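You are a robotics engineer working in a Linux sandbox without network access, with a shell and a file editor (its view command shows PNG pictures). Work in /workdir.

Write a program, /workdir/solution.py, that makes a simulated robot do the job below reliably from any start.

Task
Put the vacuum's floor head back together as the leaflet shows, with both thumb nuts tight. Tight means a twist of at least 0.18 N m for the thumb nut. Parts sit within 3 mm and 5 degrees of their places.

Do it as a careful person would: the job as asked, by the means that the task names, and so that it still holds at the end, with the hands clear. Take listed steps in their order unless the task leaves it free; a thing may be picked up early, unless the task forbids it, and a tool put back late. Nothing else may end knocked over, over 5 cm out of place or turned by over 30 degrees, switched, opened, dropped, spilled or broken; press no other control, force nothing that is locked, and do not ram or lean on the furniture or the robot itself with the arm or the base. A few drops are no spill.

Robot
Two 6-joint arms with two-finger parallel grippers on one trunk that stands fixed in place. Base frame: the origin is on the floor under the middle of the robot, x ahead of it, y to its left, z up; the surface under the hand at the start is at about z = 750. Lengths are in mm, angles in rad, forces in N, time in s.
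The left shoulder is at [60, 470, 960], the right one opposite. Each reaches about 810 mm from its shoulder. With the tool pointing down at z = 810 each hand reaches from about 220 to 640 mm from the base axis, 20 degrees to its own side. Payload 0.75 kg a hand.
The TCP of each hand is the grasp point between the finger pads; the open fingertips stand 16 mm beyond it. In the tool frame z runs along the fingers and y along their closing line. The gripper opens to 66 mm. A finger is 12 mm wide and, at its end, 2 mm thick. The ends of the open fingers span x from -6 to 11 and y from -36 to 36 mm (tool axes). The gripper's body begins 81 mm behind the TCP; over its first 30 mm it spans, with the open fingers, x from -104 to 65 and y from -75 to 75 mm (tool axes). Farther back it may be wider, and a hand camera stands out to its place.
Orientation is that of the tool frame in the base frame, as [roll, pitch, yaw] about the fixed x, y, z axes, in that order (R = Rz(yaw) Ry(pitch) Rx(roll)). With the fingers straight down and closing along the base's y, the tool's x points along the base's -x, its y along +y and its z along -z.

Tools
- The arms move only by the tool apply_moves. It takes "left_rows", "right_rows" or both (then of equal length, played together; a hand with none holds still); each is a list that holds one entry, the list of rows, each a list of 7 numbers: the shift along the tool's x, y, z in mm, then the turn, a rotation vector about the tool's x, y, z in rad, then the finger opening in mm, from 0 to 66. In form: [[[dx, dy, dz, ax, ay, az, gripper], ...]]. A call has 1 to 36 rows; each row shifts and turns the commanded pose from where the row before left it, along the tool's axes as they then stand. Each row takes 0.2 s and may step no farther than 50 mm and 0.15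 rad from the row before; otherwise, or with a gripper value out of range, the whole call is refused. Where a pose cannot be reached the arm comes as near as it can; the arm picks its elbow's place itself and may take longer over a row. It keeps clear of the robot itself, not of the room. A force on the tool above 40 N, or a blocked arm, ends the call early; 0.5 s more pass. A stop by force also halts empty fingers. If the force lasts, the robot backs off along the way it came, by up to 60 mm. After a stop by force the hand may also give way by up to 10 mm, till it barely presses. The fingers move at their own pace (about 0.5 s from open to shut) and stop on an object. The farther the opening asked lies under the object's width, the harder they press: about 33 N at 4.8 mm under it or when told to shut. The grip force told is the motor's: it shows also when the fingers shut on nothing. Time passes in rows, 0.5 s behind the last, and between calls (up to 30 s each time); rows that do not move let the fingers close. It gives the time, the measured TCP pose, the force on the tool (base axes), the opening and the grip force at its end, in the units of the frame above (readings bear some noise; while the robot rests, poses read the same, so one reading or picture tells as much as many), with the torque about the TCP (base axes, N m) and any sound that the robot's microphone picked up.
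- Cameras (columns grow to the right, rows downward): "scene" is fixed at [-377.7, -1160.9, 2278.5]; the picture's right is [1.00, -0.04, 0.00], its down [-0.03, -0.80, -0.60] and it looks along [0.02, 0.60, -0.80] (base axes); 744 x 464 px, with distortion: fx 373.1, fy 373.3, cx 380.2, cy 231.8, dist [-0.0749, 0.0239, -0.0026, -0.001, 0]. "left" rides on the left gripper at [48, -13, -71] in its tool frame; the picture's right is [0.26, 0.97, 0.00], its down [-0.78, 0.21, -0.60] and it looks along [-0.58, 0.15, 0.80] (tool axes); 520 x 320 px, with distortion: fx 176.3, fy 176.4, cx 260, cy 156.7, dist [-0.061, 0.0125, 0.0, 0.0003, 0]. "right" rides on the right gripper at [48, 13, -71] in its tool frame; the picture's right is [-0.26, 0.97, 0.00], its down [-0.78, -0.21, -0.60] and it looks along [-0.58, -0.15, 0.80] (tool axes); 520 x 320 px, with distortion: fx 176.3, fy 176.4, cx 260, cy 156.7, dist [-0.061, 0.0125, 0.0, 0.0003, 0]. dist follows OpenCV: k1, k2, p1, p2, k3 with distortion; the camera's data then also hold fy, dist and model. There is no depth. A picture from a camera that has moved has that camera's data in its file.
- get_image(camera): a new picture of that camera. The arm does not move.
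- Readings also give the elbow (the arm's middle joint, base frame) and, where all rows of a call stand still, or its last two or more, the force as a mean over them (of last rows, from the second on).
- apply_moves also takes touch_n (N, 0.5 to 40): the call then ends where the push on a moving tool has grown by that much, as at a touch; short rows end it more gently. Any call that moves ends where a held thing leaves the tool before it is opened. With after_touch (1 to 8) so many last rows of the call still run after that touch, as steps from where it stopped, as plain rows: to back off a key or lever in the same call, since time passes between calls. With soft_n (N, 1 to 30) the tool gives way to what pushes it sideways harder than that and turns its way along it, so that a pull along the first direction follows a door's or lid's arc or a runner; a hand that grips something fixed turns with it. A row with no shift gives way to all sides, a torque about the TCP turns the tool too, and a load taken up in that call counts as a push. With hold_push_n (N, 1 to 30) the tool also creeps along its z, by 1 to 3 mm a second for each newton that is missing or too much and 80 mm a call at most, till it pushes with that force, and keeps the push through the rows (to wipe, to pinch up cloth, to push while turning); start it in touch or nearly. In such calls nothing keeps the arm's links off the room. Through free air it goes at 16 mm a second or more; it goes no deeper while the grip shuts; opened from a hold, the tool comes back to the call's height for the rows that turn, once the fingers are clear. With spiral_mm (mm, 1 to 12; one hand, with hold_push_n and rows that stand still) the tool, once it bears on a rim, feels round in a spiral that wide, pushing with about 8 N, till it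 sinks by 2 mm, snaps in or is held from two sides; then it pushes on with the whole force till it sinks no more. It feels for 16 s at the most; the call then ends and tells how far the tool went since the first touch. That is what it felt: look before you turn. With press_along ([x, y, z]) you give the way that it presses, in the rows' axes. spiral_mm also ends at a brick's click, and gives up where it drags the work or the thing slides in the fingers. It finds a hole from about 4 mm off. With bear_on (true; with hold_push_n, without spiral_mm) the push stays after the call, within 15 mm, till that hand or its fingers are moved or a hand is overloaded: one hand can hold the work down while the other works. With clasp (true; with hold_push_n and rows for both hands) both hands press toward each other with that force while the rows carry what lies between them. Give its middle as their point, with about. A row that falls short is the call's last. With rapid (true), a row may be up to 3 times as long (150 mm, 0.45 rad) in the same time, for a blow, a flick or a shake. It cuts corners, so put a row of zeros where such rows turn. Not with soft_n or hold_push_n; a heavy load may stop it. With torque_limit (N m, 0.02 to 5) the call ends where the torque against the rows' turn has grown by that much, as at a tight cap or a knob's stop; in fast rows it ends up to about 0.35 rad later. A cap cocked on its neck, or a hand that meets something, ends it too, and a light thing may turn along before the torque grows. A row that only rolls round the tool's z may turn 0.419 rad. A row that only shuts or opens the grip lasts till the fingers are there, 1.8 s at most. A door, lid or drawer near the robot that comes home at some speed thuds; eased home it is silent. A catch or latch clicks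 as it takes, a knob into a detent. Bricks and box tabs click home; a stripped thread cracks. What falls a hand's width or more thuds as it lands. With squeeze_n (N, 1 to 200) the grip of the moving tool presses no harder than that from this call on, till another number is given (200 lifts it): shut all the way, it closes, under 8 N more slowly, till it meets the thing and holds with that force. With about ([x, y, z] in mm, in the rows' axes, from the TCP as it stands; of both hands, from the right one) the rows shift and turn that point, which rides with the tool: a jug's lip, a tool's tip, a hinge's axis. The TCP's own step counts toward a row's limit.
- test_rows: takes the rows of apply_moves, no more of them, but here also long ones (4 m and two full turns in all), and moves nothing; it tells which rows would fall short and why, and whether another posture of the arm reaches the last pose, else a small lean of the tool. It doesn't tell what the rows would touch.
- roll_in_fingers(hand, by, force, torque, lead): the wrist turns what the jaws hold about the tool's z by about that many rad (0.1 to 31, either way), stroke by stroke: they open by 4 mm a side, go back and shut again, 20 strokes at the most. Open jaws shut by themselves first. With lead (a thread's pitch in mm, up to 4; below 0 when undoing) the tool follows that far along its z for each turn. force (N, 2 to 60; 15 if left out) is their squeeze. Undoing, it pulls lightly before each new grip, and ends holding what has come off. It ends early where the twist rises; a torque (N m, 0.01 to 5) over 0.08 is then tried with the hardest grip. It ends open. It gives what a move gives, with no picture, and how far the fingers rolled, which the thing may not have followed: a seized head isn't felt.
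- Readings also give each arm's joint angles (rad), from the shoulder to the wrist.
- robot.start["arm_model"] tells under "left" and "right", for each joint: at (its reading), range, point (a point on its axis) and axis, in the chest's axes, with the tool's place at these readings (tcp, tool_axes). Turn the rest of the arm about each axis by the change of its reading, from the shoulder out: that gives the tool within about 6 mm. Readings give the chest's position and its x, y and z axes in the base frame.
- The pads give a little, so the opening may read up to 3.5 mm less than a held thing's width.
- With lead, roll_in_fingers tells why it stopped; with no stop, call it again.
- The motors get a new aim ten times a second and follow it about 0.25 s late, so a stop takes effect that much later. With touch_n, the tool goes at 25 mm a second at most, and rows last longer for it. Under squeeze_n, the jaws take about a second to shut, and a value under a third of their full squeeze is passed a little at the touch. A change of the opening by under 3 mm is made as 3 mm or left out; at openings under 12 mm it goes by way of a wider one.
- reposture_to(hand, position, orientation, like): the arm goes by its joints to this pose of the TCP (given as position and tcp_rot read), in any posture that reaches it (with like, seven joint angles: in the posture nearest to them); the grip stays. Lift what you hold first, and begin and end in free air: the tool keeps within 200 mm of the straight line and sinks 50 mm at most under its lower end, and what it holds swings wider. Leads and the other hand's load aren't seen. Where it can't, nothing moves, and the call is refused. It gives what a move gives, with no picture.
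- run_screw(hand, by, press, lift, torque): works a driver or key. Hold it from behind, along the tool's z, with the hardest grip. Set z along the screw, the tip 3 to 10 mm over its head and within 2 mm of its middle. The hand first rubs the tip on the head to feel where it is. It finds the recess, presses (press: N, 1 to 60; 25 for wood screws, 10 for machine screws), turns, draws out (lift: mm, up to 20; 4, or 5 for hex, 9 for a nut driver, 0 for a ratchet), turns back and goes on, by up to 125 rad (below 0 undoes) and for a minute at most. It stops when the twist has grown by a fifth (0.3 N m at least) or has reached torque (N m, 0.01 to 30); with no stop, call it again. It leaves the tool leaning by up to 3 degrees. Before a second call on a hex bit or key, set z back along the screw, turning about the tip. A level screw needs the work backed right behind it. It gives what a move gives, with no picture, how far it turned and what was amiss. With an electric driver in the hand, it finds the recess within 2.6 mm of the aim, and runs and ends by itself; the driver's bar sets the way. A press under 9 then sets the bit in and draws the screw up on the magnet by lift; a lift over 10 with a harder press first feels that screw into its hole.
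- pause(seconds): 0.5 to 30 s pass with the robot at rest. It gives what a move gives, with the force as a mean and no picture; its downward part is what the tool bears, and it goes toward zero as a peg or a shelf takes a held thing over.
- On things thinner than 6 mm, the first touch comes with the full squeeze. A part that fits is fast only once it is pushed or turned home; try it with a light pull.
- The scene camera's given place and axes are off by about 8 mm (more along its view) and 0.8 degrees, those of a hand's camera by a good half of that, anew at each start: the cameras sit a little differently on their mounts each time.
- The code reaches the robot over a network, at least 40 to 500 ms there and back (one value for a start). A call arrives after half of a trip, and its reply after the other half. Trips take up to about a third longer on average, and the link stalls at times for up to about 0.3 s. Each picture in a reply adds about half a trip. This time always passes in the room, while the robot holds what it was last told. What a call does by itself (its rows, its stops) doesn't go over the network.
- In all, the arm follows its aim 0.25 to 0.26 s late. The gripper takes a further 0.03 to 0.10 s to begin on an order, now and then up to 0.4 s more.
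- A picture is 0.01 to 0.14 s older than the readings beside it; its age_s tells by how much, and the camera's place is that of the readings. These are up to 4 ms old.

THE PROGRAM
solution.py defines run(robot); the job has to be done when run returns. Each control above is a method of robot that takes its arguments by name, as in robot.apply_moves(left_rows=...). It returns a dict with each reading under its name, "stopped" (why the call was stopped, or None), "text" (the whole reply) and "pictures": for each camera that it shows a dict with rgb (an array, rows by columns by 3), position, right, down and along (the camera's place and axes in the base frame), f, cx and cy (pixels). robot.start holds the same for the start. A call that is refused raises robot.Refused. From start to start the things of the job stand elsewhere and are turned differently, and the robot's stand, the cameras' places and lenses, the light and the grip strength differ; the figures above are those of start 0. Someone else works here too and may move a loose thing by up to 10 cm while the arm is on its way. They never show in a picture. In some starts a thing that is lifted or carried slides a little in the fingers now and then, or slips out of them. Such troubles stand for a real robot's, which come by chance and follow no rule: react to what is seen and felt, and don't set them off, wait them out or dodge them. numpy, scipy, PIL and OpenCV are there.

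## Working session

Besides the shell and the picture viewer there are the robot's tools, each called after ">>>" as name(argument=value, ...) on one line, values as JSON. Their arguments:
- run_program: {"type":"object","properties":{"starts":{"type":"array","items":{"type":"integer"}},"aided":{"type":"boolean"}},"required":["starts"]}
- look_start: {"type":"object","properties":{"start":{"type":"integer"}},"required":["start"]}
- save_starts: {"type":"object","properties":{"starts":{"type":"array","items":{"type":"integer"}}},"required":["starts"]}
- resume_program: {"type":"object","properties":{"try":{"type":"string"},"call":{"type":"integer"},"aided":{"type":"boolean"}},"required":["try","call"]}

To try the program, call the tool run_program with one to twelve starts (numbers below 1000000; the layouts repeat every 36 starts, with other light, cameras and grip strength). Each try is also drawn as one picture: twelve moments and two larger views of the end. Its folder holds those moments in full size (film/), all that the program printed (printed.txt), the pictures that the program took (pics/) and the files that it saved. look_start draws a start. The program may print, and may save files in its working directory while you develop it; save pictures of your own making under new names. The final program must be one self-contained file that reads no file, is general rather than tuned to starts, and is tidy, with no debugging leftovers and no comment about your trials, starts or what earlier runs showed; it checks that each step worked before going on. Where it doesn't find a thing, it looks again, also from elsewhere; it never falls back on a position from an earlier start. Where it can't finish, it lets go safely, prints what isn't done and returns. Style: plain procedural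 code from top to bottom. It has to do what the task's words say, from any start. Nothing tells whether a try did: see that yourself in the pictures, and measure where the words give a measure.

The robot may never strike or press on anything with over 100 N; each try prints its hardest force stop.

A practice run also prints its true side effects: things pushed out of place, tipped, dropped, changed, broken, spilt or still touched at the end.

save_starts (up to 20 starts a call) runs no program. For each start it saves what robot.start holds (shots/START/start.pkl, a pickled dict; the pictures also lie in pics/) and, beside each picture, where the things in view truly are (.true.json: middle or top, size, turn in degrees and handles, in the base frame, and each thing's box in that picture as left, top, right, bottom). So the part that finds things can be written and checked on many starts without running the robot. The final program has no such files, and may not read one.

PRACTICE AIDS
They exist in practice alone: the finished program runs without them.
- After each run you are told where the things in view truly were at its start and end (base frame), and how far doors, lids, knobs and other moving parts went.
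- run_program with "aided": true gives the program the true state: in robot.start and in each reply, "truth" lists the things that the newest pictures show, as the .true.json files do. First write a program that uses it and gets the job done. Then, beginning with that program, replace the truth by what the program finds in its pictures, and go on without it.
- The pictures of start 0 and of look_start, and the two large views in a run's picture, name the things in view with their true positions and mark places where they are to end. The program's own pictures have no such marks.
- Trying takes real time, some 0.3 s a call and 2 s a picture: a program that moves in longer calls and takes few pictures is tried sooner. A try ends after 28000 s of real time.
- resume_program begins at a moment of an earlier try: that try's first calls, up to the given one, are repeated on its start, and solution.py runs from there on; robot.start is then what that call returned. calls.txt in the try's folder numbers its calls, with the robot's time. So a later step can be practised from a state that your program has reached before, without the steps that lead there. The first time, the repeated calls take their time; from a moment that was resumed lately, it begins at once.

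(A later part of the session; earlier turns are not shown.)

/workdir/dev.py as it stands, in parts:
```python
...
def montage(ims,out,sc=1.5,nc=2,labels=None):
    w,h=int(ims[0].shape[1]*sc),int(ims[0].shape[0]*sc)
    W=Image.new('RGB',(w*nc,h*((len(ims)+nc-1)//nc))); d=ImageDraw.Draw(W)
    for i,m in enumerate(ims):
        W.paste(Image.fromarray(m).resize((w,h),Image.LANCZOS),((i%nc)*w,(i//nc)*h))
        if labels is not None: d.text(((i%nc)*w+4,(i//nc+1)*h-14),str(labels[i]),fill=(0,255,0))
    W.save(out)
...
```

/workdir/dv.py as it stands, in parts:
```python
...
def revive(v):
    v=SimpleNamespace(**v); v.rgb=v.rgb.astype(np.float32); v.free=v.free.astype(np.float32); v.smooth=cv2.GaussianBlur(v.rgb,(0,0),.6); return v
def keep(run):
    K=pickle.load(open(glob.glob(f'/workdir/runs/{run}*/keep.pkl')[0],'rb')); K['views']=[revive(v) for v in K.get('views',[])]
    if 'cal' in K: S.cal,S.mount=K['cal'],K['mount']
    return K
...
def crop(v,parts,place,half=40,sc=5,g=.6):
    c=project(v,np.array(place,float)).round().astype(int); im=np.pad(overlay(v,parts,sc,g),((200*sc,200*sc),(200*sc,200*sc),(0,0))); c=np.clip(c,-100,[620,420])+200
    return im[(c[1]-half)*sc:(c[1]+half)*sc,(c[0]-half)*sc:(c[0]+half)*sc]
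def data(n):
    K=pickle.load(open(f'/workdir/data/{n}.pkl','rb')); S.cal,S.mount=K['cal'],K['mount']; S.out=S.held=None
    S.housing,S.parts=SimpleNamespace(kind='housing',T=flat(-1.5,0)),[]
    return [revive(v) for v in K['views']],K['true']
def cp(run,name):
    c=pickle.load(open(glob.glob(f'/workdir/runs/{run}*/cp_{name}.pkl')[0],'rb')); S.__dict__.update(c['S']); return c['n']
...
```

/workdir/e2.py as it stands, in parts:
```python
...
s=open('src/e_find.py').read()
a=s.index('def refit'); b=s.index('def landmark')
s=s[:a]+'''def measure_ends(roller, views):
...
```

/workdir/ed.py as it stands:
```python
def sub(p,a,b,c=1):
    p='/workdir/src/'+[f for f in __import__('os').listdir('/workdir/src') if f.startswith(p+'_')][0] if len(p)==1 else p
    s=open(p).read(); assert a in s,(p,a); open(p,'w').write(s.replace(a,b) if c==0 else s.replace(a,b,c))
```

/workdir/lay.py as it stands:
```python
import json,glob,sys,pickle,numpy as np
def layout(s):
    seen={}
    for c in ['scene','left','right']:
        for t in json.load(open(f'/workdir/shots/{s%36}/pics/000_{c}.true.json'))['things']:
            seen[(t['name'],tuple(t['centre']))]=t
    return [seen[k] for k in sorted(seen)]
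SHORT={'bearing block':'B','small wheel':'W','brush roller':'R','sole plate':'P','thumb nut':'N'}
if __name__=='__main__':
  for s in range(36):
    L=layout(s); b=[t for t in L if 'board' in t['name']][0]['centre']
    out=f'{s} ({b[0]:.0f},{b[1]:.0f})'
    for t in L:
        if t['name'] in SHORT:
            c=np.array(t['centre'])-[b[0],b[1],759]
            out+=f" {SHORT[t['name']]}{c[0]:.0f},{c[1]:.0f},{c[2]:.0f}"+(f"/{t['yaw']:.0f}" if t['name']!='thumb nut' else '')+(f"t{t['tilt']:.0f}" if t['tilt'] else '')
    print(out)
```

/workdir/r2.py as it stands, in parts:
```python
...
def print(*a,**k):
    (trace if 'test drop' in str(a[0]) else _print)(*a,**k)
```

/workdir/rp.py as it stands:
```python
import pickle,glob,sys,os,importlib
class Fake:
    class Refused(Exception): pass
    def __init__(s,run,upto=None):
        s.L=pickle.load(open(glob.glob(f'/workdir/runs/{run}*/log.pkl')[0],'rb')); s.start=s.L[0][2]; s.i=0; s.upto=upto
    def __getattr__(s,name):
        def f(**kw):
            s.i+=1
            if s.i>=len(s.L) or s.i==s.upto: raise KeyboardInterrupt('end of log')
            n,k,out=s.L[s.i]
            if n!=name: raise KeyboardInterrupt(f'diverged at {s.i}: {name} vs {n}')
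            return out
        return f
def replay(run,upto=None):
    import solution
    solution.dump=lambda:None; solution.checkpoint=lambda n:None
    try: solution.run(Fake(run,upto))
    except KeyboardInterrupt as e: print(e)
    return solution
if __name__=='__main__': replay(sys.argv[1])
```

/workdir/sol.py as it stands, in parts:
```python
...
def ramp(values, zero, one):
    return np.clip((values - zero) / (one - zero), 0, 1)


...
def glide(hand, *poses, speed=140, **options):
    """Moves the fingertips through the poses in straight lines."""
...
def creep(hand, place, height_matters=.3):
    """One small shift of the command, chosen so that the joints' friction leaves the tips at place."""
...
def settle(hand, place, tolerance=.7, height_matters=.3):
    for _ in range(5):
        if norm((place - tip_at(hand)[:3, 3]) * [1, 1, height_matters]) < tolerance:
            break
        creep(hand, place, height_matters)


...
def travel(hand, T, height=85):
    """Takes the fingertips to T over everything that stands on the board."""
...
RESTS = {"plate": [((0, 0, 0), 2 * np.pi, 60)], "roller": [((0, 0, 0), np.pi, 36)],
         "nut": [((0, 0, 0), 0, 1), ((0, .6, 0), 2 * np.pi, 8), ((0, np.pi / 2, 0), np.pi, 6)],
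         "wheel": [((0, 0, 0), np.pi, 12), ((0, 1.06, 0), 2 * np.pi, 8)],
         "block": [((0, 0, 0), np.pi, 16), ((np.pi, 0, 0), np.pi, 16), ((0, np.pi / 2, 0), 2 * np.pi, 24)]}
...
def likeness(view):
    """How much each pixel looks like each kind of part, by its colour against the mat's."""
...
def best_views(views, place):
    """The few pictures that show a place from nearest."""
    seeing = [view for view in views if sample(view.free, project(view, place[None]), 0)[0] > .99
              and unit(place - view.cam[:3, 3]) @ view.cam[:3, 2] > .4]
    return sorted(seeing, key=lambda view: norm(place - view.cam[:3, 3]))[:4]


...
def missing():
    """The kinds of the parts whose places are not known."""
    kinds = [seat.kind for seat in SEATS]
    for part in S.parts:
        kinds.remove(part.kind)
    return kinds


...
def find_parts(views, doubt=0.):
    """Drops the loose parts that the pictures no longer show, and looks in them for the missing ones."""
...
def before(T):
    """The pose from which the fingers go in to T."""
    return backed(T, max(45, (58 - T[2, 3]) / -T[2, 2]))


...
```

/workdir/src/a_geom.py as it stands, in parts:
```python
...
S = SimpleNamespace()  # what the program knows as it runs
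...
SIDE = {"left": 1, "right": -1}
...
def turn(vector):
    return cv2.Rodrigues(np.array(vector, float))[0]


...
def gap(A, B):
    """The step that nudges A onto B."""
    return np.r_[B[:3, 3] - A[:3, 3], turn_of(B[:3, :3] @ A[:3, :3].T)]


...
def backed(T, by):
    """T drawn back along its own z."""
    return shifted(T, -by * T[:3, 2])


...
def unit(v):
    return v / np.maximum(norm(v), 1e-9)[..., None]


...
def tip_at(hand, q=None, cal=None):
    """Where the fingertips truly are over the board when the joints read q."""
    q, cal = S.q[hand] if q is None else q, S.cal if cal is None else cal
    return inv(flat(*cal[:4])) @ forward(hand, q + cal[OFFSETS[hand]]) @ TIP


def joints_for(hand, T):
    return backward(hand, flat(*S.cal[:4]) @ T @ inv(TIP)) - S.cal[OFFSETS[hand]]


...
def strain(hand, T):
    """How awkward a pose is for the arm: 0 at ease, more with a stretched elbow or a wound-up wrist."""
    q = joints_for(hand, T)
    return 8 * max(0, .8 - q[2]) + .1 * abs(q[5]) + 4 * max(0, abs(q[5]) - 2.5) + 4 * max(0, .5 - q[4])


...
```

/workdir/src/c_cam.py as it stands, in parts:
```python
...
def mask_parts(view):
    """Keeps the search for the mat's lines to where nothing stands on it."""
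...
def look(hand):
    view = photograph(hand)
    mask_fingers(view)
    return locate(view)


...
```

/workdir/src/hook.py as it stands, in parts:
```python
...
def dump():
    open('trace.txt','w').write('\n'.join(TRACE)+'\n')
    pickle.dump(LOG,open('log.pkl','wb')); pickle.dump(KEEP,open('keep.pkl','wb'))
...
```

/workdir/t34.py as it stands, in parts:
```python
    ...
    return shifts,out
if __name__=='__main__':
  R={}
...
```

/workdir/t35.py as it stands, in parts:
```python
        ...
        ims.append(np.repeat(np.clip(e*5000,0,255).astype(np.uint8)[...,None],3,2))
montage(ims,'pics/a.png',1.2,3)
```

```bash
cd /workdir && for r in runs/053_start9[3458] runs/053_start10[0-3] runs/051_start89 runs/054_start125 runs/054_start132; do echo $r; grep -E "\] (haul|shove|push) |blocked" $r/trace.txt | cut -c1-130; done
```

```text
runs/053_start93
[68] haul right [-115.38   48.92    0.  ] [-87.13  40.31  10.  ] [ 0.   0.1 -1. ]
[94] shove 144 [-122.3   53.3   -0.9] [ 2. -2.  5.] [16.  4.  4.]
[536] push left [ -0.   -80.93  -0.  ] [ -7.98 136.95   3.  ] [ 0.   -0.39 -0.92]
[552] shove 88 [ -0.8 -75.2  -1.6] [11.  5. -0.] [-10.  22.   8.]
[556] push right [70.36  0.    0.  ] [-105.32   -9.15    3.  ] [ 0.39  0.   -0.92]
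[570] shove 72 [61.8 -2.1  0.7] [-7.  3.  6.] [-17. -10.   7.]
[574] push right [70.19  0.    0.  ] [-101.48   -4.78    3.  ] [ 0.39  0.   -0.92]
[586] shove 64 [62.1 -6.6  0.6] [-6.  2. -9.] [-15.  -9.   6.]
runs/053_start94
[43] haul left [-59.51  52.91   0.  ] [-87.57  80.2   10.  ] [ 0.  0. -1.]
[60] shove 88 [-58.5  51.3  -0.3] [-6. -3. -5.] [ 15. -17.   2.]
[588] push left [ -0.   -70.15  -0.  ] [ -8.54 138.31   3.  ] [ 0.   -0.39 -0.92]
[602] shove 72 [ -2.5 -62.2  -0.2] [ 6.  4. -3.] [-8. 18.  5.]
[606] push right [52.41  0.    0.  ] [-102.28    3.53    3.  ] [ 0.39  0.   -0.92]
[618] shove 56 [49.7 -5.6  0.2] [ -1.   2. -11.] [-13.  -7.   4.]
runs/053_start95
[43] haul right [-120.56   41.87    0.  ] [-87.59  30.15  10.  ] [ 0.   0.1 -1. ]
[68] shove 136 [-120.1   40.6   -1. ] [-2. -4.  1.] [17.  6.  4.]
[580] push left [ -0.   -58.99  -0.  ] [ -7.19 135.89   3.  ] [ 0.   -0.39 -0.92]
[593] shove 64 [ -2.5 -52.1  -1.2] [ 8. -0.  1.] [-8. 19.  6.]
[597] push right [70.11  0.    0.  ] [-105.66   11.9     3.  ] [ 0.39  0.   -0.92]
[611] shove 72 [61.  -1.6 -0.2] [-3.  5. -3.] [-17. -10.   7.]
[615] push right [70.8  0.   0. ] [-100.76  -54.42    3.  ] [ 0.39  0.   -0.92]
[628] shove 72 [66.7 -4.1  0.3] [-6.  1.  2.] [-15.  -8.   6.]
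runs/053_start98
[69] haul left [-115.51   -3.15    0.  ] [-88.19  -0.14  10.  ] [ 0.  -0.1 -1. ]
[91] shove 120 [-109.7   -2.7   -0.7] [1. 2. 6.] [16. -8.  3.]
[603] push left [67.07  0.    0.  ] [-106.55  -17.25    3.  ] [ 0.39  0.   -0.92]
[616] shove 64 [57.9  3.8  0.2] [-3. -1.  3.] [-14.   9.   5.]
[620] push left [70.8  0.   0. ] [-101.6    34.01    3.  ] [ 0.39  0.   -0.92]
[633] shove 72 [67.1  3.8  0. ] [ 4. -1.  3.] [-16.  10.   5.]
runs/053_start100
[68] haul right [-115.98    0.31    0.  ] [-87.97   0.12  10.  ] [ 0.   0.1 -1. ]
[89] shove 120 [-107.5   -1.    -0.9] [ 4. -3. -9.] [17.  8.  3.]
[581] push right [66.95  0.    0.  ] [-102.26   11.12    3.  ] [ 0.39  0.   -0.92]
[595] shove 80 [78.5 -8.9 -1.1] [ -8.  -3. -19.] [-16. -11.   6.]
[599] push right [43.74  0.    0.  ] [-101.39  -23.71    3.  ] [ 0.39  0.   -0.92]
[608] shove 40 [34.  -4.5  0.1] [-8.  1. -4.] [-18. -14.   9.]
runs/053_start101
[43] haul left [-63.67  52.57   0.  ] [-87.24  70.41  10.  ] [ 0.  0. -1.]
[60] shove 88 [-62.3  47.6  -0.1] [-3.  2. -4.] [ 17. -19.  -0.]
[514] push left [ -0.   -62.62  -0.  ] [ -9.78 136.35   3.  ] [ 0.   -0.39 -0.92]
[527] shove 64 [ -3.5 -53.6  -1.8] [ 6.  1. -1.] [-8. 18.  4.]
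[531] push right [62.33  0.    0.  ] [-103.92   13.56    3.  ] [ 0.39  0.   -0.92]
[544] shove 64 [53.5 -2.7  0.6] [-4.  2.  4.] [-17. -10.   5.]
runs/053_start102
[124] haul right [-152.51   49.96    0.  ] [-87.89  29.6   10.  ] [ 0.    0.2  -0.98]
[152] shove 176 [-155.7   51.5   -2.9] [ 2. -1.  8.] [19.  7.  2.]
[634] push left [ -0.   -73.96  -0.  ] [ -7.68 137.08   3.  ] [ 0.   -0.39 -0.92]
[649] shove 80 [ -2.  -68.2   0. ] [ 7.  6. -9.] [-10.  20.   6.]
[653] push right [66.56  0.    0.  ] [-103.36   28.84    3.  ] [ 0.39  0.   -0.92]
[667] shove 72 [65.3 -0.5  0.9] [1. 0. 2.] [-15. -11.   6.]
[671] push right [63.77  0.    0.  ] [-101.65  -79.73    3.  ] [ 0.39  0.   -0.92]
[683] shove 64 [57.6 -3.   1.1] [-1. -5.  1.] [-15.  -7.   5.]
[687] push right [64.38  0.    0.  ] [-101.51   11.98    3.  ] [ 0.39  0.   -0.92]
[699] shove 64 [56.3 -2.2  0.8] [ 1.  2. -1.] [-20. -14.   7.]
runs/053_start103
[69] haul right [-65.86 -50.47   0.  ] [-88.23 -69.82  10.  ] [ 0.  0. -1.]
[86] shove 88 [-63.8 -46.3  -0.3] [ 6.  1. 16.] [16. 18.  0.]
[623] push right [ 0.   67.47  0.  ] [  -9.16 -135.73    3.  ] [ 0.    0.39 -0.92]
[636] shove 72 [-1.1 58.4 -0.6] [-11.  -3.   1.] [ -9. -21.   8.]
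[640] push left [67.01  0.    0.  ] [-100.13   50.85    3.  ] [ 0.39  0.   -0.92]
[654] shove 72 [64.6  3.5 -0.1] [ 5. -2.  9.] [-14.   7.   6.]
runs/051_start89
[43] haul left [-156.24  -98.35    0.  ] [-87.66 -49.89  10.  ] [ 0.  -0.1 -1. ]
   [71] apply_moves: stopped in row 3 (left hand): the arm was blocked; the commanded pose is now the measured one
Mishap: the left arm was stopped: stopped in row 3 (left hand): the arm was blocked; the commanded pose is now the measured one.
[77] haul left [-38.08 -23.69   0.  ] [-87.39 -48.79  10.  ] [ 0.  0. -1.]
[92] shove 56 [-44.4 -25.8   0. ] [ 0.  2. -7.] [9. 5. 4.]
[633] push right [  0.   112.18   0.  ] [  -7.25 -137.83    3.  ] [ 0.    0.39 -0.92]
[655] shove 128 [  2.5 103.7  -0.2] [ -6.   7. -14.] [ -7. -21.   6.]
[659] push left [155.46  -0.     0.  ] [-102.05  -13.56    3.  ] [ 0.39  0.   -0.92]
[684] shove 160 [147.2  -2.1  -0.6] [ 1.  6. -8.] [-20.   9.   8.]
runs/054_start125
[43] haul left [-155.59  -98.55    0.  ] [-87.42 -49.42  10.  ] [ 0.  -0.1 -1. ]
   [70] apply_moves: stopped in row 3 (left hand): the arm was blocked; the commanded pose is now the measured one
Mishap: the left arm was stopped: stopped in row 3 (left hand): the arm was blocked; the commanded pose is now the measured one.
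[76] haul left [-82.25 -49.03   0.  ] [-92.29 -50.25  10.  ] [ 0.  0. -1.]
[98] shove 104 [-90.3 -53.9   0.1] [ -2.   5. -12.] [11.  5.  2.]
[831] push right [  0.   124.38   0.  ] [  -9.33 -137.86    3.  ] [ 0.    0.39 -0.92]
[853] shove 136 [  2.  119.2  -3. ] [-14.   7. -16.] [ -9. -22.   6.]
[857] push left [67.6  0.   0. ] [-105.9   -73.92    3.  ] [ 0.39  0.   -0.92]
[871] shove 72 [63.6  2.3 -1. ] [-3.  4.  4.] [-15.   9.   7.]
[875] push left [67.25  0.    0.  ] [-101.06   40.95    3.  ] [ 0.39  0.   -0.92]
[887] shove 64 [58.   4.4 -0.3] [3. 1. 3.] [-16.   7.   7.]
[891] push left [66.69  0.    0.  ] [-101.33  -61.63    3.  ] [ 0.39  0.   -0.92]
[903] shove 64 [57.8  6.4  0.4] [ 5.  3. 12.] [-20.  13.   6.]
runs/054_start132
[43] haul left [-120.09 -100.7     0.  ] [-88.07 -69.87  10.  ] [ 0.  -0.1 -1. ]
   [59] apply_moves: head pan, tilt: [0.072, 0.785] | stopped in row 3 (left hand): the arm was blocked; the commanded pose is now
Mishap: the left arm was stopped: stopped in row 3 (left hand): the arm was blocked; the commanded pose is now the measured one.
[65] haul left [-120.33  -95.47    0.  ] [-91.48 -70.52  10.  ] [ 0.  -0.1 -1. ]
   [79] apply_moves: head pan, tilt: [0.072, 0.785] | stopped in row 3 (left hand): the arm was blocked; the commanded pose is now
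Mishap: the left arm was stopped: stopped in row 3 (left hand): the arm was blocked; the commanded pose is now the measured one.
[85] haul left [-121.1   -95.98    0.  ] [-92.23 -70.5   10.  ] [ 0.  -0.1 -1. ]
[112] shove 168 [-125.8  -99.3    0.7] [ 8. -5. -6.] [ 2. 23.  7.]
[1408] push right [  0.   120.45   0.  ] [  -9.81 -135.03    3.  ] [ 0.    0.39 -0.92]
[1428] shove 128 [  1.5 114.8  -1.1] [-9. -3. -0.] [ -8. -20.   6.]
[1432] push left [76.15  0.    0.  ] [-103.98   15.38    3.  ] [ 0.39  0.   -0.92]
[1451] push left [72.87  0.    0.  ] [-100.92    6.79    3.  ] [ 0.39  0.   -0.92]
[1468] push left [72.14  0.    0.  ] [-101.24    7.85    3.  ] [ 0.39  0.   -0.92]
[1485] push left [71.99  0.    0.  ] [-101.01    6.62    3.  ] [ 0.39  0.   -0.92]
```

```bash
cd /workdir && python - <<'E'
from ed import sub
sub('i','''            ahead, gone = ahead + 8, gap(start, tip_at(hand))[:3] @ unit(way)
''','''            ahead, gone = ahead + 8, gap(start, tip_at(hand))[:3] @ unit(way)
            down -= .7 * max(0, S.reply[hand + "_ft_force"][2] - 13)
''')
sub('i','''def haul_board(goal):
    """Draws the board to where both arms reach the whole housing, by the housing's near wall."""
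    way = turn(-S.cal[3] * Z) @ np.r_[goal - S.cal[:2], 0]
    options = []
''','''def best_haul(way):
    """Which hand grips the housing's near wall, and where, so that the board veers least as it is drawn by way."""
    options = []
''')
sub('i','''    _, _, hand, T = min(options)
    say("haul"''','''    return min(options)[2:]


def haul_board(goal):
    """Draws the board to its goal; only a part of the way if that runs across the arm, which is soft sideways."""
    way = turn(-S.cal[3] * Z) @ np.r_[goal - S.cal[:2], 0]
    hand, T = best_haul(way)
    if way[0] < -80 and way[1] * SIDE[hand] < -60:
        way = way * [.5, 0, 0]
        hand, T = best_haul(way)
    say("haul"''')
sub('i','''(-102, aside, 3) if along[0] else (-5, -137 * along[1], 3))''','''(-102, aside, 4) if along[0] else (-5, -137 * along[1], 4))''')
sub('i','''    travel(hand, before(T))
    glide(hand, backed(T, 12), speed=50)
    settle(hand, T[:3, 3], 2)
''','''    travel(hand, before(T))
    look(hand)
    glide(hand, backed(T, 12), speed=50)
    creep(hand, T[:3, 3], 1)
''')
sub('j','''    for _ in range(3):
        if S.cal[0] > goal''','''    for _ in range(4):
        if S.cal[0] > goal''')
E
grep -hE "\] haul " runs/04[5-9]*/trace.txt runs/05*/trace.txt | awk '{$1="";print}' | cut -c1-60 | sed 's/\[ */[/' | sort | awk '{printf "%s %.0f %.0f; ", $2, substr($3,2), $4}'; cat pl.py
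```

```text
left -113 -52; left -114 -50; left -116 -3; left -116 -99; left -116 -56; left -120 -101; left -120 -95; left -121 -96; left -156 -99; left -156 -98; left -38 -24; left -58 47; left -60 53; left -63 49; left -64 53; left -64 -2; left -65 -1; left -66 48; left -67 52; left -68 50; left -72 48; left -74 55; left -82 -49; right -115 48; right -115 49; right -116 0; right -121 42; right -124 -1; right -153 50; right -58 2; right -61 -51; right -61 -102; right -65 -0; right -65 -47; right -65 -48; right -66 -50; right -68 -46; right -69 -46; right -69 -101; right -70 -3; right -71 -47; right -72 -51; right -75 -54; from dv import *
import sol
cp('051_start81','stock')
def setup(s):
    L=layout(s); h=[t for t in L if 'housing' in t['name']][0]['centre']
    if not any('board' in t['name'] for t in L): L.append(dict(name='board',centre=[585,-50,764],yaw=-90))
    b=[t for t in L if 'board' in t['name']][0]['centre']
    S.cal=np.r_[b[0],b[1],759,np.zeros(25)]; S.home=S.cal[[0,1,3]]; S.mishaps=0; S.dice=np.random.default_rng(0)
    S.cal[np.r_[4:10,16:22]]=np.random.default_rng(s).normal(size=12)*.02
    S.housing=SimpleNamespace(kind='housing',T=flat(-2,0),place=np.eye(4),done=True)
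    S.parts=[p for p in true_parts(L) if p.kind!='housing']
    for p in S.parts:
        p.done=False
        if p.kind=='nut' and p.tilt: p.T=pose(p.T[:3,3],turn(np.radians(p.tilt)*(-Y if p.T[0,3]<-190 else X)))
    S.out=S.held=None
for s in map(int,sys.argv[1:]):
    setup(s); out=f'{s}:'; t=time.time()
    def put(p,g):
        T=free_place(g.hand,p,grip_of(p,g.T),g.opening,g.taker)[1]; p.T=T
        return f'>({T[0,3]:.0f},{T[1,3]:.0f})'
    for p in S.parts:
        margin = 12 if p.kind in ("wheel", "roller") else 4
        if np.any(np.abs(p.T[:2, 3]) > np.array([190, 440]) - margin):
            try: g=plan(p,None); out+=f' e{p.kind[0]}{g.hand[0].upper()}{np.arccos(-g.T[2,2]):.1f}'+put(p,g)
            except Trouble as e: out+=f' e{p.kind[0]} FAIL'
    S.cal[:2]=max(420,S.home[0]-155),0; out+=' |'
    for seat in SEATS:
        try:
            if not any(p.kind==seat.kind and not p.done for p in S.parts): continue
            p=next_part(seat)
            for i in range(5):
                g=plan(p,seat); out+=f' {p.kind[0]}{g.hand[0].upper()}{np.arccos(-g.T[2,2]):.1f}'
                if g.direct: p.T=S.housing.T@seat.T; p.done=True; break
                out+=put(p,g)
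            else: out+=' LOOP'; p.done=True
        except Trouble as e: out+=f' {seat.kind} FAIL'; p.done=True
    print(out.replace('0.0',''),f'{time.time()-t:.0f}s')grep: runs/04[5-9]*/trace.txt: No such file or directory
```

```bash
cd /workdir && python - <<'E'
from ed import sub
sub('i','''                        veer = abs(np.cross(T[:3, 3], way)[2]) / 320 ** 2
                        options.append((10 * veer + lean + .05 * abs(joints_for(hand, T)[5]), len(options), hand, T))
''','''                        veer, across = abs(np.cross(T[:3, 3], way)[2]) / 320 ** 2, way[1] * SIDE[hand] < -60
                        options.append((10 * veer + across + lean + strain(hand, T) / 2, len(options), hand, T))
''')
sub('i','lean + strain(hand, T) / 2, len(options), hand, T))','''lean + .05 * abs(joints_for(hand, T)[5]),
                                        len(options), hand, T))''')
E
for s in 106 108 109 110 111 112 121 132 133; do echo "--- $s"; grep -nE "test drop\) wheel|found wheel|Mishap|took wheel|== s[34]" runs/054_start$s/trace.txt | sed -n '/test drop) wheel/,/== s4/p' | grep -v "Mishap: test" | cut -c1-110 | head -16; done
```

```text
--- 106
--- 108
88:  (test drop) wheel
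90:[253] found wheel [ 139.5 -117.8   21. ] [0.01 0.   1.  ] 0.79
93:[262] took wheel right False [ 0.3  0.3 -0.4] [-5.  8.  4.] width 14.8
100:[287] took wheel left True [0.7 0.8 0.5] [ 5.  4. 12.] width 15.0
112:== s3 True 315 clock 679 cpu 6
--- 109
--- 110
--- 111
86:  (test drop) wheel
102:Mishap: a wheel is nowhere to be seen.
116:Mishap: a wheel is nowhere to be seen.
132:Mishap: a wheel is nowhere to be seen.
148:Mishap: a wheel is nowhere to be seen.
164:Mishap: a wheel is nowhere to be seen.
180:Mishap: a wheel is nowhere to be seen.
196:Mishap: a wheel is nowhere to be seen.
197:== s3 False 874 clock 1846 cpu 206
--- 112
19:  (test drop) wheel
23:[65] found wheel [-115.5 -430.8   20.8] [-0.03  0.    1.  ] 0.91
25:[73] took wheel right False [-0.1  0.4  0.1] [ 8. -3. 19.] width 14.8
125:[337] took wheel right False [-1.1 -0.3  0.2] [ 1.  7. -1.] width 14.8
126:  (test drop) wheel
128:[349] found wheel [-137.1 -148.1   21.2] [ 0.02 -0.    1.  ] 0.82
131:[358] took wheel right False [ 0.2 -1.1  0. ] [8. 3. 4.] width 15.2
138:[383] took wheel left True [0.  0.1 0.4] [-18.   2.  -1.] width 15.2
150:== s3 True 416 clock 763 cpu 6
154:[425] took wheel right True [-0.4  0.1  0.1] [11. -2.  9.] width 14.8
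163:== s4 True 446 clock 817 cpu 1
--- 121
101:  (test drop) wheel
103:[308] found wheel [ -51.6 -186.7   19.8] [-0.05 -0.    1.  ] 0.84
106:[317] took wheel right False [-0.1 -0.1 -0.1] [ 3.  0. -5.] width 14.9
113:[341] took wheel left True [ 0.5 -0.3  0.2] [10.  1. -6.] width 15.2
125:== s3 True 369 clock 757 cpu 7
128:[378] took wheel right True [-0.3 -0.3  0. ] [-0. -4. 15.] width 14.9
129:  (test drop) wheel
134:[419] found wheel [-107.2 -360.5   16.1] [-0.88  0.03  0.48] 0.78
138:[429] took wheel right False [ 1.5 -0.4  0.1] [ 1. -8. -5.] width 38.4
144:[457] took wheel right True [0.1 0.5 0.4] [  5. -17. -10.] width 14.9
153:== s4 True 477 clock 982 cpu 13
--- 132
437:  (test drop) wheel
447:[382] found wheel [44.8 33.4  8.6] [-0.8   0.02  0.6 ] 0.63
449:Mishap: there is no way to take the wheel.
520:Mishap: a wheel is nowhere to be seen.
586:Mishap: a wheel is nowhere to be seen.
614:[606] found wheel [ 113.7 -199.    15.8] [-0.91  0.02  0.42] 0.77
628:[618] took wheel right False [ 0.5 -0.5  0.1] [-4. -4.  9.] width 38.6
662:[647] took wheel left True [ 1.3  1.2 -2.4] [ 9. -1. 11.] width 15.2
738:== s3 True 708 clock 1541 cpu 77
749:[717] took wheel right True [ 0.5 -0.3  0.3] [ 6. -4.  1.] width 14.9
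751:  (test drop) wheel
761:[729] found wheel [-130.  -375.8   20.9] [ 0.06 -0.    1.  ] 0.82
771:[737] took wheel right True [-0.1 -0.4 -0.1] [ 2.  2. -1.] width 14.9
850:Mishap: the wheel does not enter its pocket.
879:[831] took wheel right True [0.6 0.9 0.4] [ 13. -21.  -8.] width 14.9
905:== s4 True 852 clock 1827 cpu 33
--- 133
105:  (test drop) wheel
119:Mishap: a wheel is nowhere to be seen.
133:Mishap: a wheel is nowhere to be seen.
134:[506] found wheel [-96.1 -70.4  19.6] [0.12 0.   0.99] 0.62
137:Mishap: the wheel is not where it was.
141:[524] found wheel [-170.8 -296.2    5.4] [-0.01 -0.    1.  ] 0.61
144:[532] took wheel right False [ 0.2 -0.6 -0.8] [12. -6. 11.] width 14.8
151:[558] took wheel left True [-0.4 -0.4  1.5] [ 6.  3. -5.] width 15.1
169:== s3 True 615 clock 1350 cpu 71
172:Mishap: the wheel is not where it was.
183:Mishap: a wheel is nowhere to be seen.
193:Mishap: a wheel is nowhere to be seen.
203:Mishap: a wheel is nowhere to be seen.
213:Mishap: a wheel is nowhere to be seen.
223:Mishap: a wheel is nowhere to be seen.
233:Mishap: a wheel is nowhere to be seen.
```

```bash
cd /workdir && sed -n 80,100p runs/054_start111/trace.txt | cut -c1-140; echo; sed -n 102,118p runs/054_start133/trace.txt | cut -c1-140; ls -la runs/054_start1{06,09,11,33}/*.pkl | grep -v cp_; for s in 106 109 108; do tail -8 runs/054_start$s/printed.txt | cut -c1-150; done
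```

```text
[234] ends 0.00 171.5
[234] seat roller [-0.54  1.   -1.05  0.  ]
== s2 True 234 clock 465 cpu 3
[234] seat wheel [-156.96  -74.83   -5.79    0.01]
[237]    refit wheel [0.4 0.3 0.2] [ -0.   1. -11.] 0.61 125
[242] took wheel left True [-0.3 -0.1 -0.4] [-4.  5.  4.] width 14.8
  (test drop) wheel
   [244] apply_moves: heard: thud
Mishap: test drop.
[254]    refit nut [0.1 0.4 0. ] [ 2. -6.  0.] 0.83 168
[283]    refit plate [-0.3 -0.   0.4] [-0.  0. -1.] 0.90 3380
[283]    refit nut [-0.1  0.1  0.1] [-4. -0.  5.] 0.88 231
[283]    refit nut [ 0.1 -0.  -0.1] [ 4. -7.  1.] 0.85 225
[283]    refit wheel [-0.1  0.3  0.1] [0. 3. 2.] 0.66 393
[334]    refit plate [ 0.3 -0.  -0.1] [-1.  2.  0.] 0.87 2651
[334]    refit nut [-0.1 -0.1  0.1] [4. 2. 7.] 0.85 229
[334]    refit nut [-0.  -0.3 -0.2] [ 9. -4.  2.] 0.81 209
[334]    refit wheel [0.2 0.  0.3] [-3. -2. 13.] 0.63 461
[334]    refit plate [ 0.  0. -0.] [-0.  0. -0.] 0.87 2651
[334]    refit nut [-0.  0.  0.] [2. 1. 7.] 0.85 229
[334]    refit nut [ 0.  0. -0.] [ 6. -4.  2.] 0.81 209

[305] seat wheel [-146.77 -117.29   -5.54    0.  ]
[308]    refit wheel [-0.3  0.1  1.1] [ 15. -43.  20.] 0.61 108
[314] took wheel left True [-0.1  0.   0. ] [-11.   1.   4.] width 15.1
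  (test drop) wheel
Mishap: test drop.
[355]    refit plate [-0.3 -0.   0.6] [-3. -0. -0.] 0.88 3165
[355]    refit nut [-0.2  0.1  0.1] [-2.  1. -1.] 0.85 223
[355]    refit wheel [-0.1 -0.2 -0.3] [13.  0. 24.] 0.69 499
[355]    refit nut [-0.   0.  -0.2] [-14.   5.  -8.] 0.85 229
[406]    refit plate [ 0.3 -0.1 -0. ] [-1.  2.  0.] 0.87 2731
[406]    refit nut [-0.2 -0.1  0.1] [-5.  2.  8.] 0.84 229
[406]    refit wheel [-0.2 -0.2 -0.2] [-7.  3.  8.] 0.68 494
[406]    refit nut [-0.  -0.1  0.1] [-4. -6. -1.] 0.86 199
[406]    refit plate [0. 0. 0.] [-0. -0. -0.] 0.87 2731
[406]    refit nut [-0. -0.  0.] [-4.  1.  7.] 0.83 229
[406]    refit wheel [ 0.   0.  -0.1] [-1.  3. -2.] 0.68 494
[406]    refit nut [ 0. -0.  0.] [-3. -5. -2.] 0.86 199
-rw-r--r-- 1 agent agent  49305790 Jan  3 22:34 runs/054_start106/keep.pkl
-rw-r--r-- 1 agent agent  37546173 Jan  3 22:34 runs/054_start106/log.pkl
-rw-r--r-- 1 agent agent  49973934 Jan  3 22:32 runs/054_start109/keep.pkl
-rw-r--r-- 1 agent agent  37511749 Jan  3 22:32 runs/054_start109/log.pkl
-rw-r--r-- 1 agent agent 284467356 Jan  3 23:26 runs/054_start111/keep.pkl
-rw-r--r-- 1 agent agent 179534073 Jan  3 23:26 runs/054_start111/log.pkl
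-rw-r--r-- 1 agent agent 309152234 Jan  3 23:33 runs/054_start133/keep.pkl
-rw-r--r-- 1 agent agent 239664722 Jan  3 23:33 runs/054_start133/log.pkl
[373] Mishap: a wheel is nowhere to be seen.
[463] Mishap: a wheel is nowhere to be seen.
[553] Mishap: a wheel is nowhere to be seen.
[643] Mishap: a wheel is nowhere to be seen.
[733] Mishap: a wheel is nowhere to be seen.
[360] Mishap: a wheel is nowhere to be seen.
[450] Mishap: a wheel is nowhere to be seen.
[47] Mishap: the wheel is not where it was.
[341] Mishap: the wheel is not where it was.
```

View /workdir/runs/054_start133/film.png

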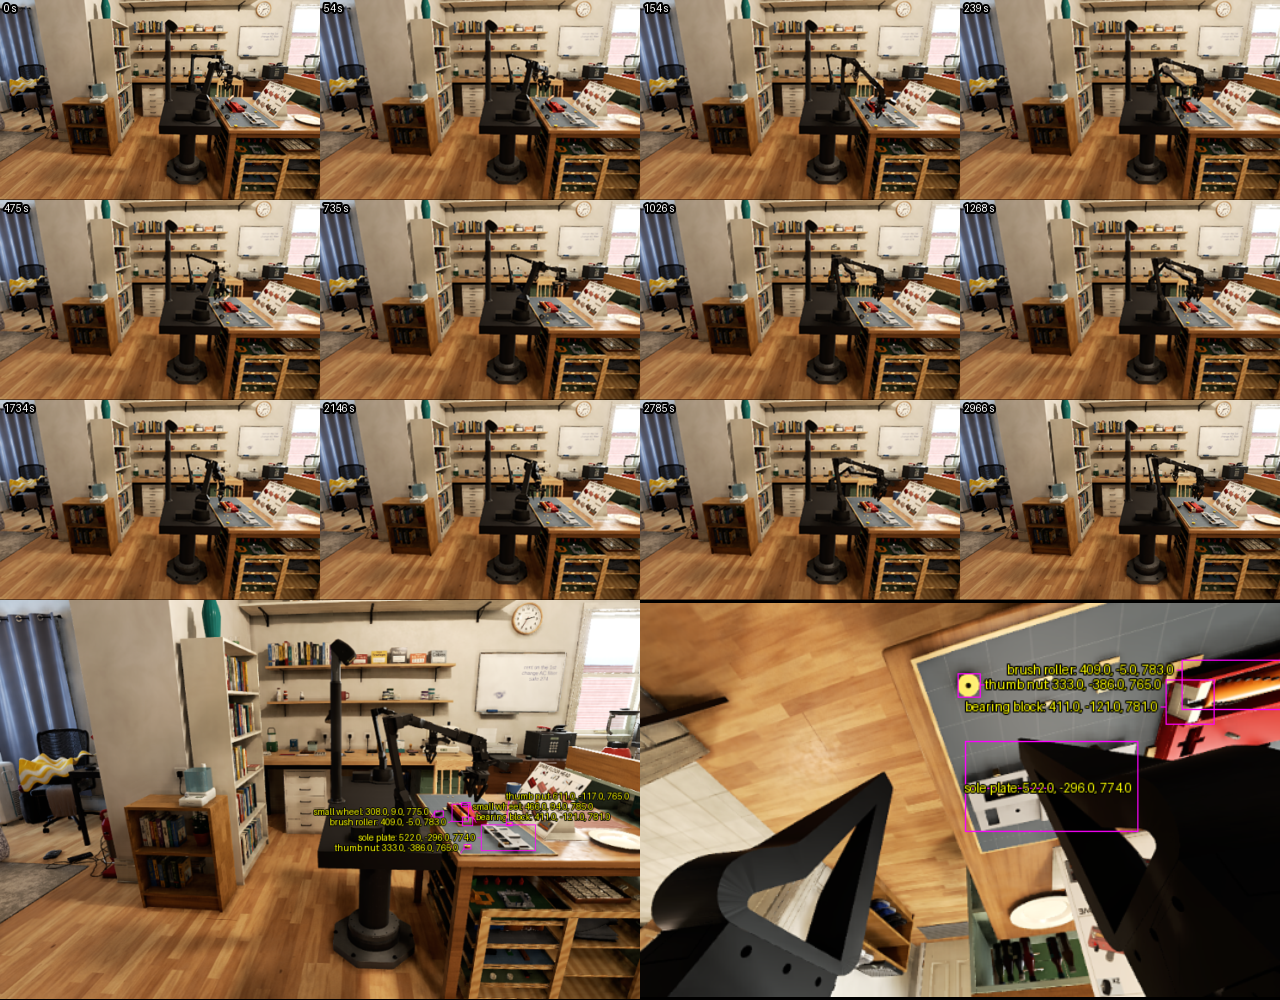

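```bash
cd /workdir && cat > t37.py <<'E'
from dv import *
# extract the views of a seek from keep.pkl
for run,tag,cpn,place in (('054_start133','355','s2',(-162,12,16)),('054_start133','406','s2',(-162,12,16)),('054_start132','606','s2',(113.7,-199,16)),('054_start121','419','s3',(-107,-360,16))):
    K=pickle.load(open(f'runs/{run}/keep.pkl','rb')); V={}
    for v in K['views']:
        if v['tag'].split()[0]==tag: V[v['q'].tobytes()]=v
    print(run,tag,len(V))
    pickle.dump(dict(views=list(V.values()),run=run,cp=cpn,place=np.array(place,float)),open(f'data/w_{run[-3:]}_{tag}.pk','wb')); del K
E
python t37.py; cat > t38.py <<'E'
from dv import *
def load(n):
    d=pickle.load(open(f'data/w_{n}.pk','rb')); cp(d['run'],d['cp']); V=[revive(v) for v in d['views']]
    for v in V: mask_parts(v)
    return V,d['place']
if __name__=='__main__':
  ims=[]
  for n in ('133_355','133_406','132_606','121_419'):
    V,p=load(n)
    for v in (best_views(V,p)*4)[:4]:
        ims.append(crop(v,[],p,35,3))
        w=SimpleNamespace(**v.__dict__); w.rgb=np.repeat(likeness(v)[3][...,None]*255,3,2); ims.append(crop(w,[],p,35,3,1))
  montage(ims,'pics/a.png',1.1,8)
E
python t38.py
```

```text
054_start133 355 9
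054_start133 406 14
054_start132 606 9
054_start121 419 10
```

View /workdir/pics/a.png

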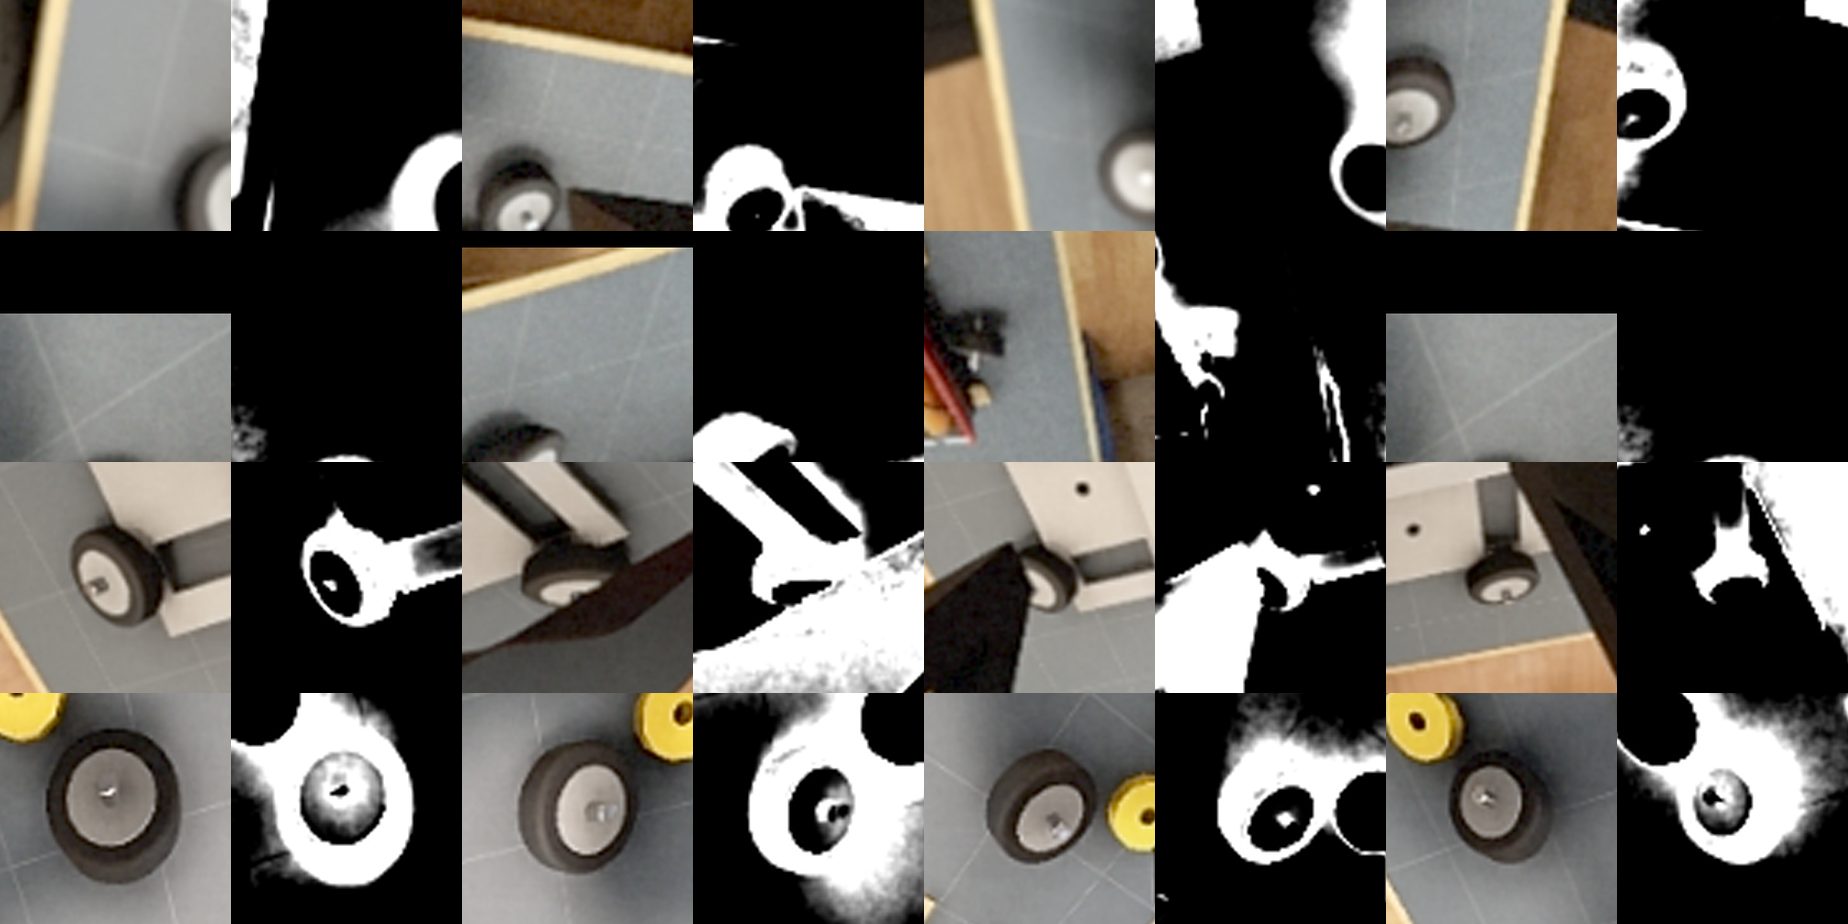

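```bash
cd /workdir && cat > t39.py <<'E'
import sys,pickle,copy,numpy as np,builtins
run=sys.argv[1]; want=[int(a) for a in sys.argv[2].split(',')]
sys.path.insert(0,f'/workdir/runs/{run}'); import solution as s
from rp import Fake
s.dump=lambda:None; s.checkpoint=lambda *a:None; s.store=lambda *a:None
fp=s.find_parts; got=set()
def f(views,doubt=0.):
    n=s.S.robot.n; builtins.print('find_parts',n,len(views),doubt,flush=True)
    if n in want and n not in got:
        got.add(n)
        V=[{**{k:x for k,x in v.__dict__.items() if k in('hand','q','K','dist','width','located','cam','tip')},'rgb':v.rgb.astype(np.uint8),'free':v.free.astype(np.uint8)} for v in views]
        pickle.dump(dict(views=V,S={k:v for k,v in s.S.__dict__.items() if k not in('robot','reply')}),open(f'/workdir/data/f_{run[-3:]}_{n}.pk','wb'))
    if n>=max(want): raise KeyboardInterrupt('done')
    fp(views,doubt)
s.find_parts=f
try: s.run(Fake(run))
except KeyboardInterrupt as e: builtins.print(e)
E
rm data/w_*; (python t39.py 054_start133 326,355,406 > o1.txt 2>&1 &  python t39.py 054_start132 382,392,393,394,395,396,397,398,399,400,420,421,422,423,424,425,426,427,428,429,430 > o2.txt 2>&1; wait); grep -h find_parts o1.txt o2.txt | tr '\n' ';'; ls data/f_*; sed -n 134,144p runs/054_start133/trace.txt;  sed -n 437,452p runs/054_start132/trace.txt
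```

```text
find_parts 43 14 0.0;find_parts 65 3 0.0;find_parts 145 14 0.0;find_parts 166 3 0.0;find_parts 274 3 0.0;find_parts 326 3 0.0;find_parts 355 17 0.0;find_parts 406 41 0.0;find_parts 43 14 0.0;find_parts 146 14 0.0;find_parts 169 3 0.0;find_parts 247 3 0.0;find_parts 267 3 0.0;find_parts 325 3 0.0;find_parts 382 3 0.0;find_parts 397 3 0.0;find_parts 426 17 0.0;find_parts 477 41 0.0;data/f_132_382.pk
data/f_132_397.pk
data/f_132_426.pk
data/f_133_326.pk
data/f_133_355.pk
data/f_133_406.pk
[506] found wheel [-96.1 -70.4  19.6] [0.12 0.   0.99] 0.62
[506] seat wheel [ -92.17 -169.82   -5.9     0.12]
[509]    refit wheel [-5.5  1.9  0. ] [ 0.  1. 10.] 0.30 96
Mishap: the wheel is not where it was.
[516]      grid 0 [-0.8 -3.1 -1.4] [-8. -0.  4.] 80 0.55 odd 79
[518]    housing housing [-0.1  0.  -0. ] [0. 0. 2.] 0.65 1577
[518]    refit wheel [ 0.5 -0.1 -0.1] [ -1. -19.  12.] 0.24 145
[524] found wheel [-170.8 -296.2    5.4] [-0.01 -0.    1.  ] 0.61
[524] seat wheel [-164.23 -379.16   -5.81    0.02]
[527]    refit wheel [-0.2  0.4 -0. ] [-2. -0. 14.] 0.66 101
[532] took wheel right False [ 0.2 -0.6 -0.8] [12. -6. 11.] width 14.8
  (test drop) wheel
   [372] apply_moves: head pan, tilt: [0.072, 0.785]
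Mishap: test drop.
   [373] apply_moves: head pan, tilt: [0.072, 0.785]
   [374] apply_moves: head pan, tilt: [0.072, 0.785]
   [375] apply_moves: head pan, tilt: [0.072, 0.785]
   [376] apply_moves: head pan, tilt: [0.072, 0.785]
   [377] apply_moves: head pan, tilt: [0.072, 0.785]
   [379] apply_moves: head pan, tilt: [0.072, 0.785]
   [381] apply_moves: head pan, tilt: [0.072, 0.785]
[382] found wheel [44.8 33.4  8.6] [-0.8   0.02  0.6 ] 0.63
[382] seat wheel [ 47.88 -64.35 -16.94   0.89]
Mishap: there is no way to take the wheel.
   [383] apply_moves: head pan, tilt: [0.072, 0.785]
   [384] apply_moves: head pan, tilt: [0.072, 0.785]
   [385] apply_moves: head pan, tilt: [0.072, 0.785]
```

```bash
cd /workdir && python - <<'E'
from ed import sub
sub('f','''    return [ramp(light, .1, .3) * ramp(red + green, .4, .25),''','''    tyre = ramp(2 * (red + green) - light, .6, 1) * ramp(light, -.1, -.4)
    hub = binary_fill_holes(tyre > .5) * cv2.morphologyEx(tyre, cv2.MORPH_CLOSE, np.ones((31, 31), np.uint8))
    return [ramp(light, .1, .3) * ramp(red + green, .4, .25),''')
sub('f','''            ramp(2 * (red + green) - light, .6, 1) * ramp(red + green, .55, .35) * ramp(light, -.1, -.4),''','''            np.maximum(tyre, hub) * ramp(red + green, .55, .35),''')
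sub('a','''from scipy.optimize''','''from scipy.ndimage import binary_fill_holes
from scipy.optimize''')
sub('f','''np.arange(6) * np.pi / 6 if kind == "wheel" and rank == 0 else [0]:''','''np.arange(8) * RESTS[kind][rank][1] / 8 if kind == "wheel" else [0]:''')
E
cat > t40.py <<'E'
from dv import *
import sol
lp=sol.likely_part
def f(kind,poses,views):
    m,p=lp(kind,poses,views)
    if p is not None and kind=='wheel': out.append(f"{m:.2f}/{max(s for s,_ in poses):.2f} {p.T[:3,3].round(0)} {abs(p.T[2,0]):.1f}")
    return m,p
sol.likely_part=f; sol.say=lambda *a:None
for n in sys.argv[1:]:
    out=[]
    if '_' in n:
        d=pickle.load(open(f'data/f_{n}.pk','rb')); S.__dict__.update(d['S']); V=[revive(v) for v in d['views']]
    else: V,tr=data(n)
    for v in V: mask_parts(v)
    find_parts(V); print(n,missing(),' | '.join(out).replace('.  ',' ').replace('. ',' '))
E
python t40.py 133_326 133_355 133_406 132_382 132_397 132_426
```

```text
133_326 [] 0.39/0.61 [-209 -24   7.] 0.0 | 0.75/0.59 [-118  -4  15.] 0.9 | 0.42/0.54 [-95 51 25.] 0.0 | 0.38/0.53 [-217  -6  23.] 0.0 | 0.59/0.49 [-96 -71 20.] 0.1
133_355 [] 0.77/0.54 [-118  -4  16.] 0.9 | 0.45/0.46 [-98 70 29.] 0.0 | 0.42/0.42 [-94 -57 22.] 0.0 | 0.39/0.40 [-94 46 23.] 0.0 | 0.46/0.37 [-94 -83 15.] 0.1
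133_406 [] 0.76/0.51 [-118  -4  17.] 0.9 | 0.36/0.49 [-96 74 23.] 0.0 | 0.43/0.48 [-94 -57 20.] 0.0 | 0.38/0.45 [-94 43 23.] 0.0 | 0.43/0.43 [-96 -88 24.] 0.0
132_382 [] 0.74/0.58 [ 114 -199  16.] 0.9 | 0.49/0.57 [ 63 -24 22.] 0.0 | 0.67/0.51 [40 32 9.] 0.8 | 0.33/0.48 [ 112 -247  21.] 0.0 | 0.49/0.47 [ 112 -293  17.] 0.0
132_397 ['wheel'] 0.31/0.59 [-116 -100  23.] 0.0 | 0.36/0.50 [-101 -86  54.] 0.0 | 0.39/0.47 [ 40 -17 57.] 0.0 | 0.43/0.44 [ 35 -46 17.] 0.0 | 0.44/0.38 [51 -9 25.] 0.0
132_426 [] 0.47/0.44 [-98 -17 26.] 0.1 | 0.77/0.42 [ 114 -199  16.] 0.9 | 0.43/0.36 [-96 14 25.] 0.0 | 0.39/0.35 [ 49 -17 26.] 0.1 | 0.40/0.34 [-95 -41 23.] 0.0
```

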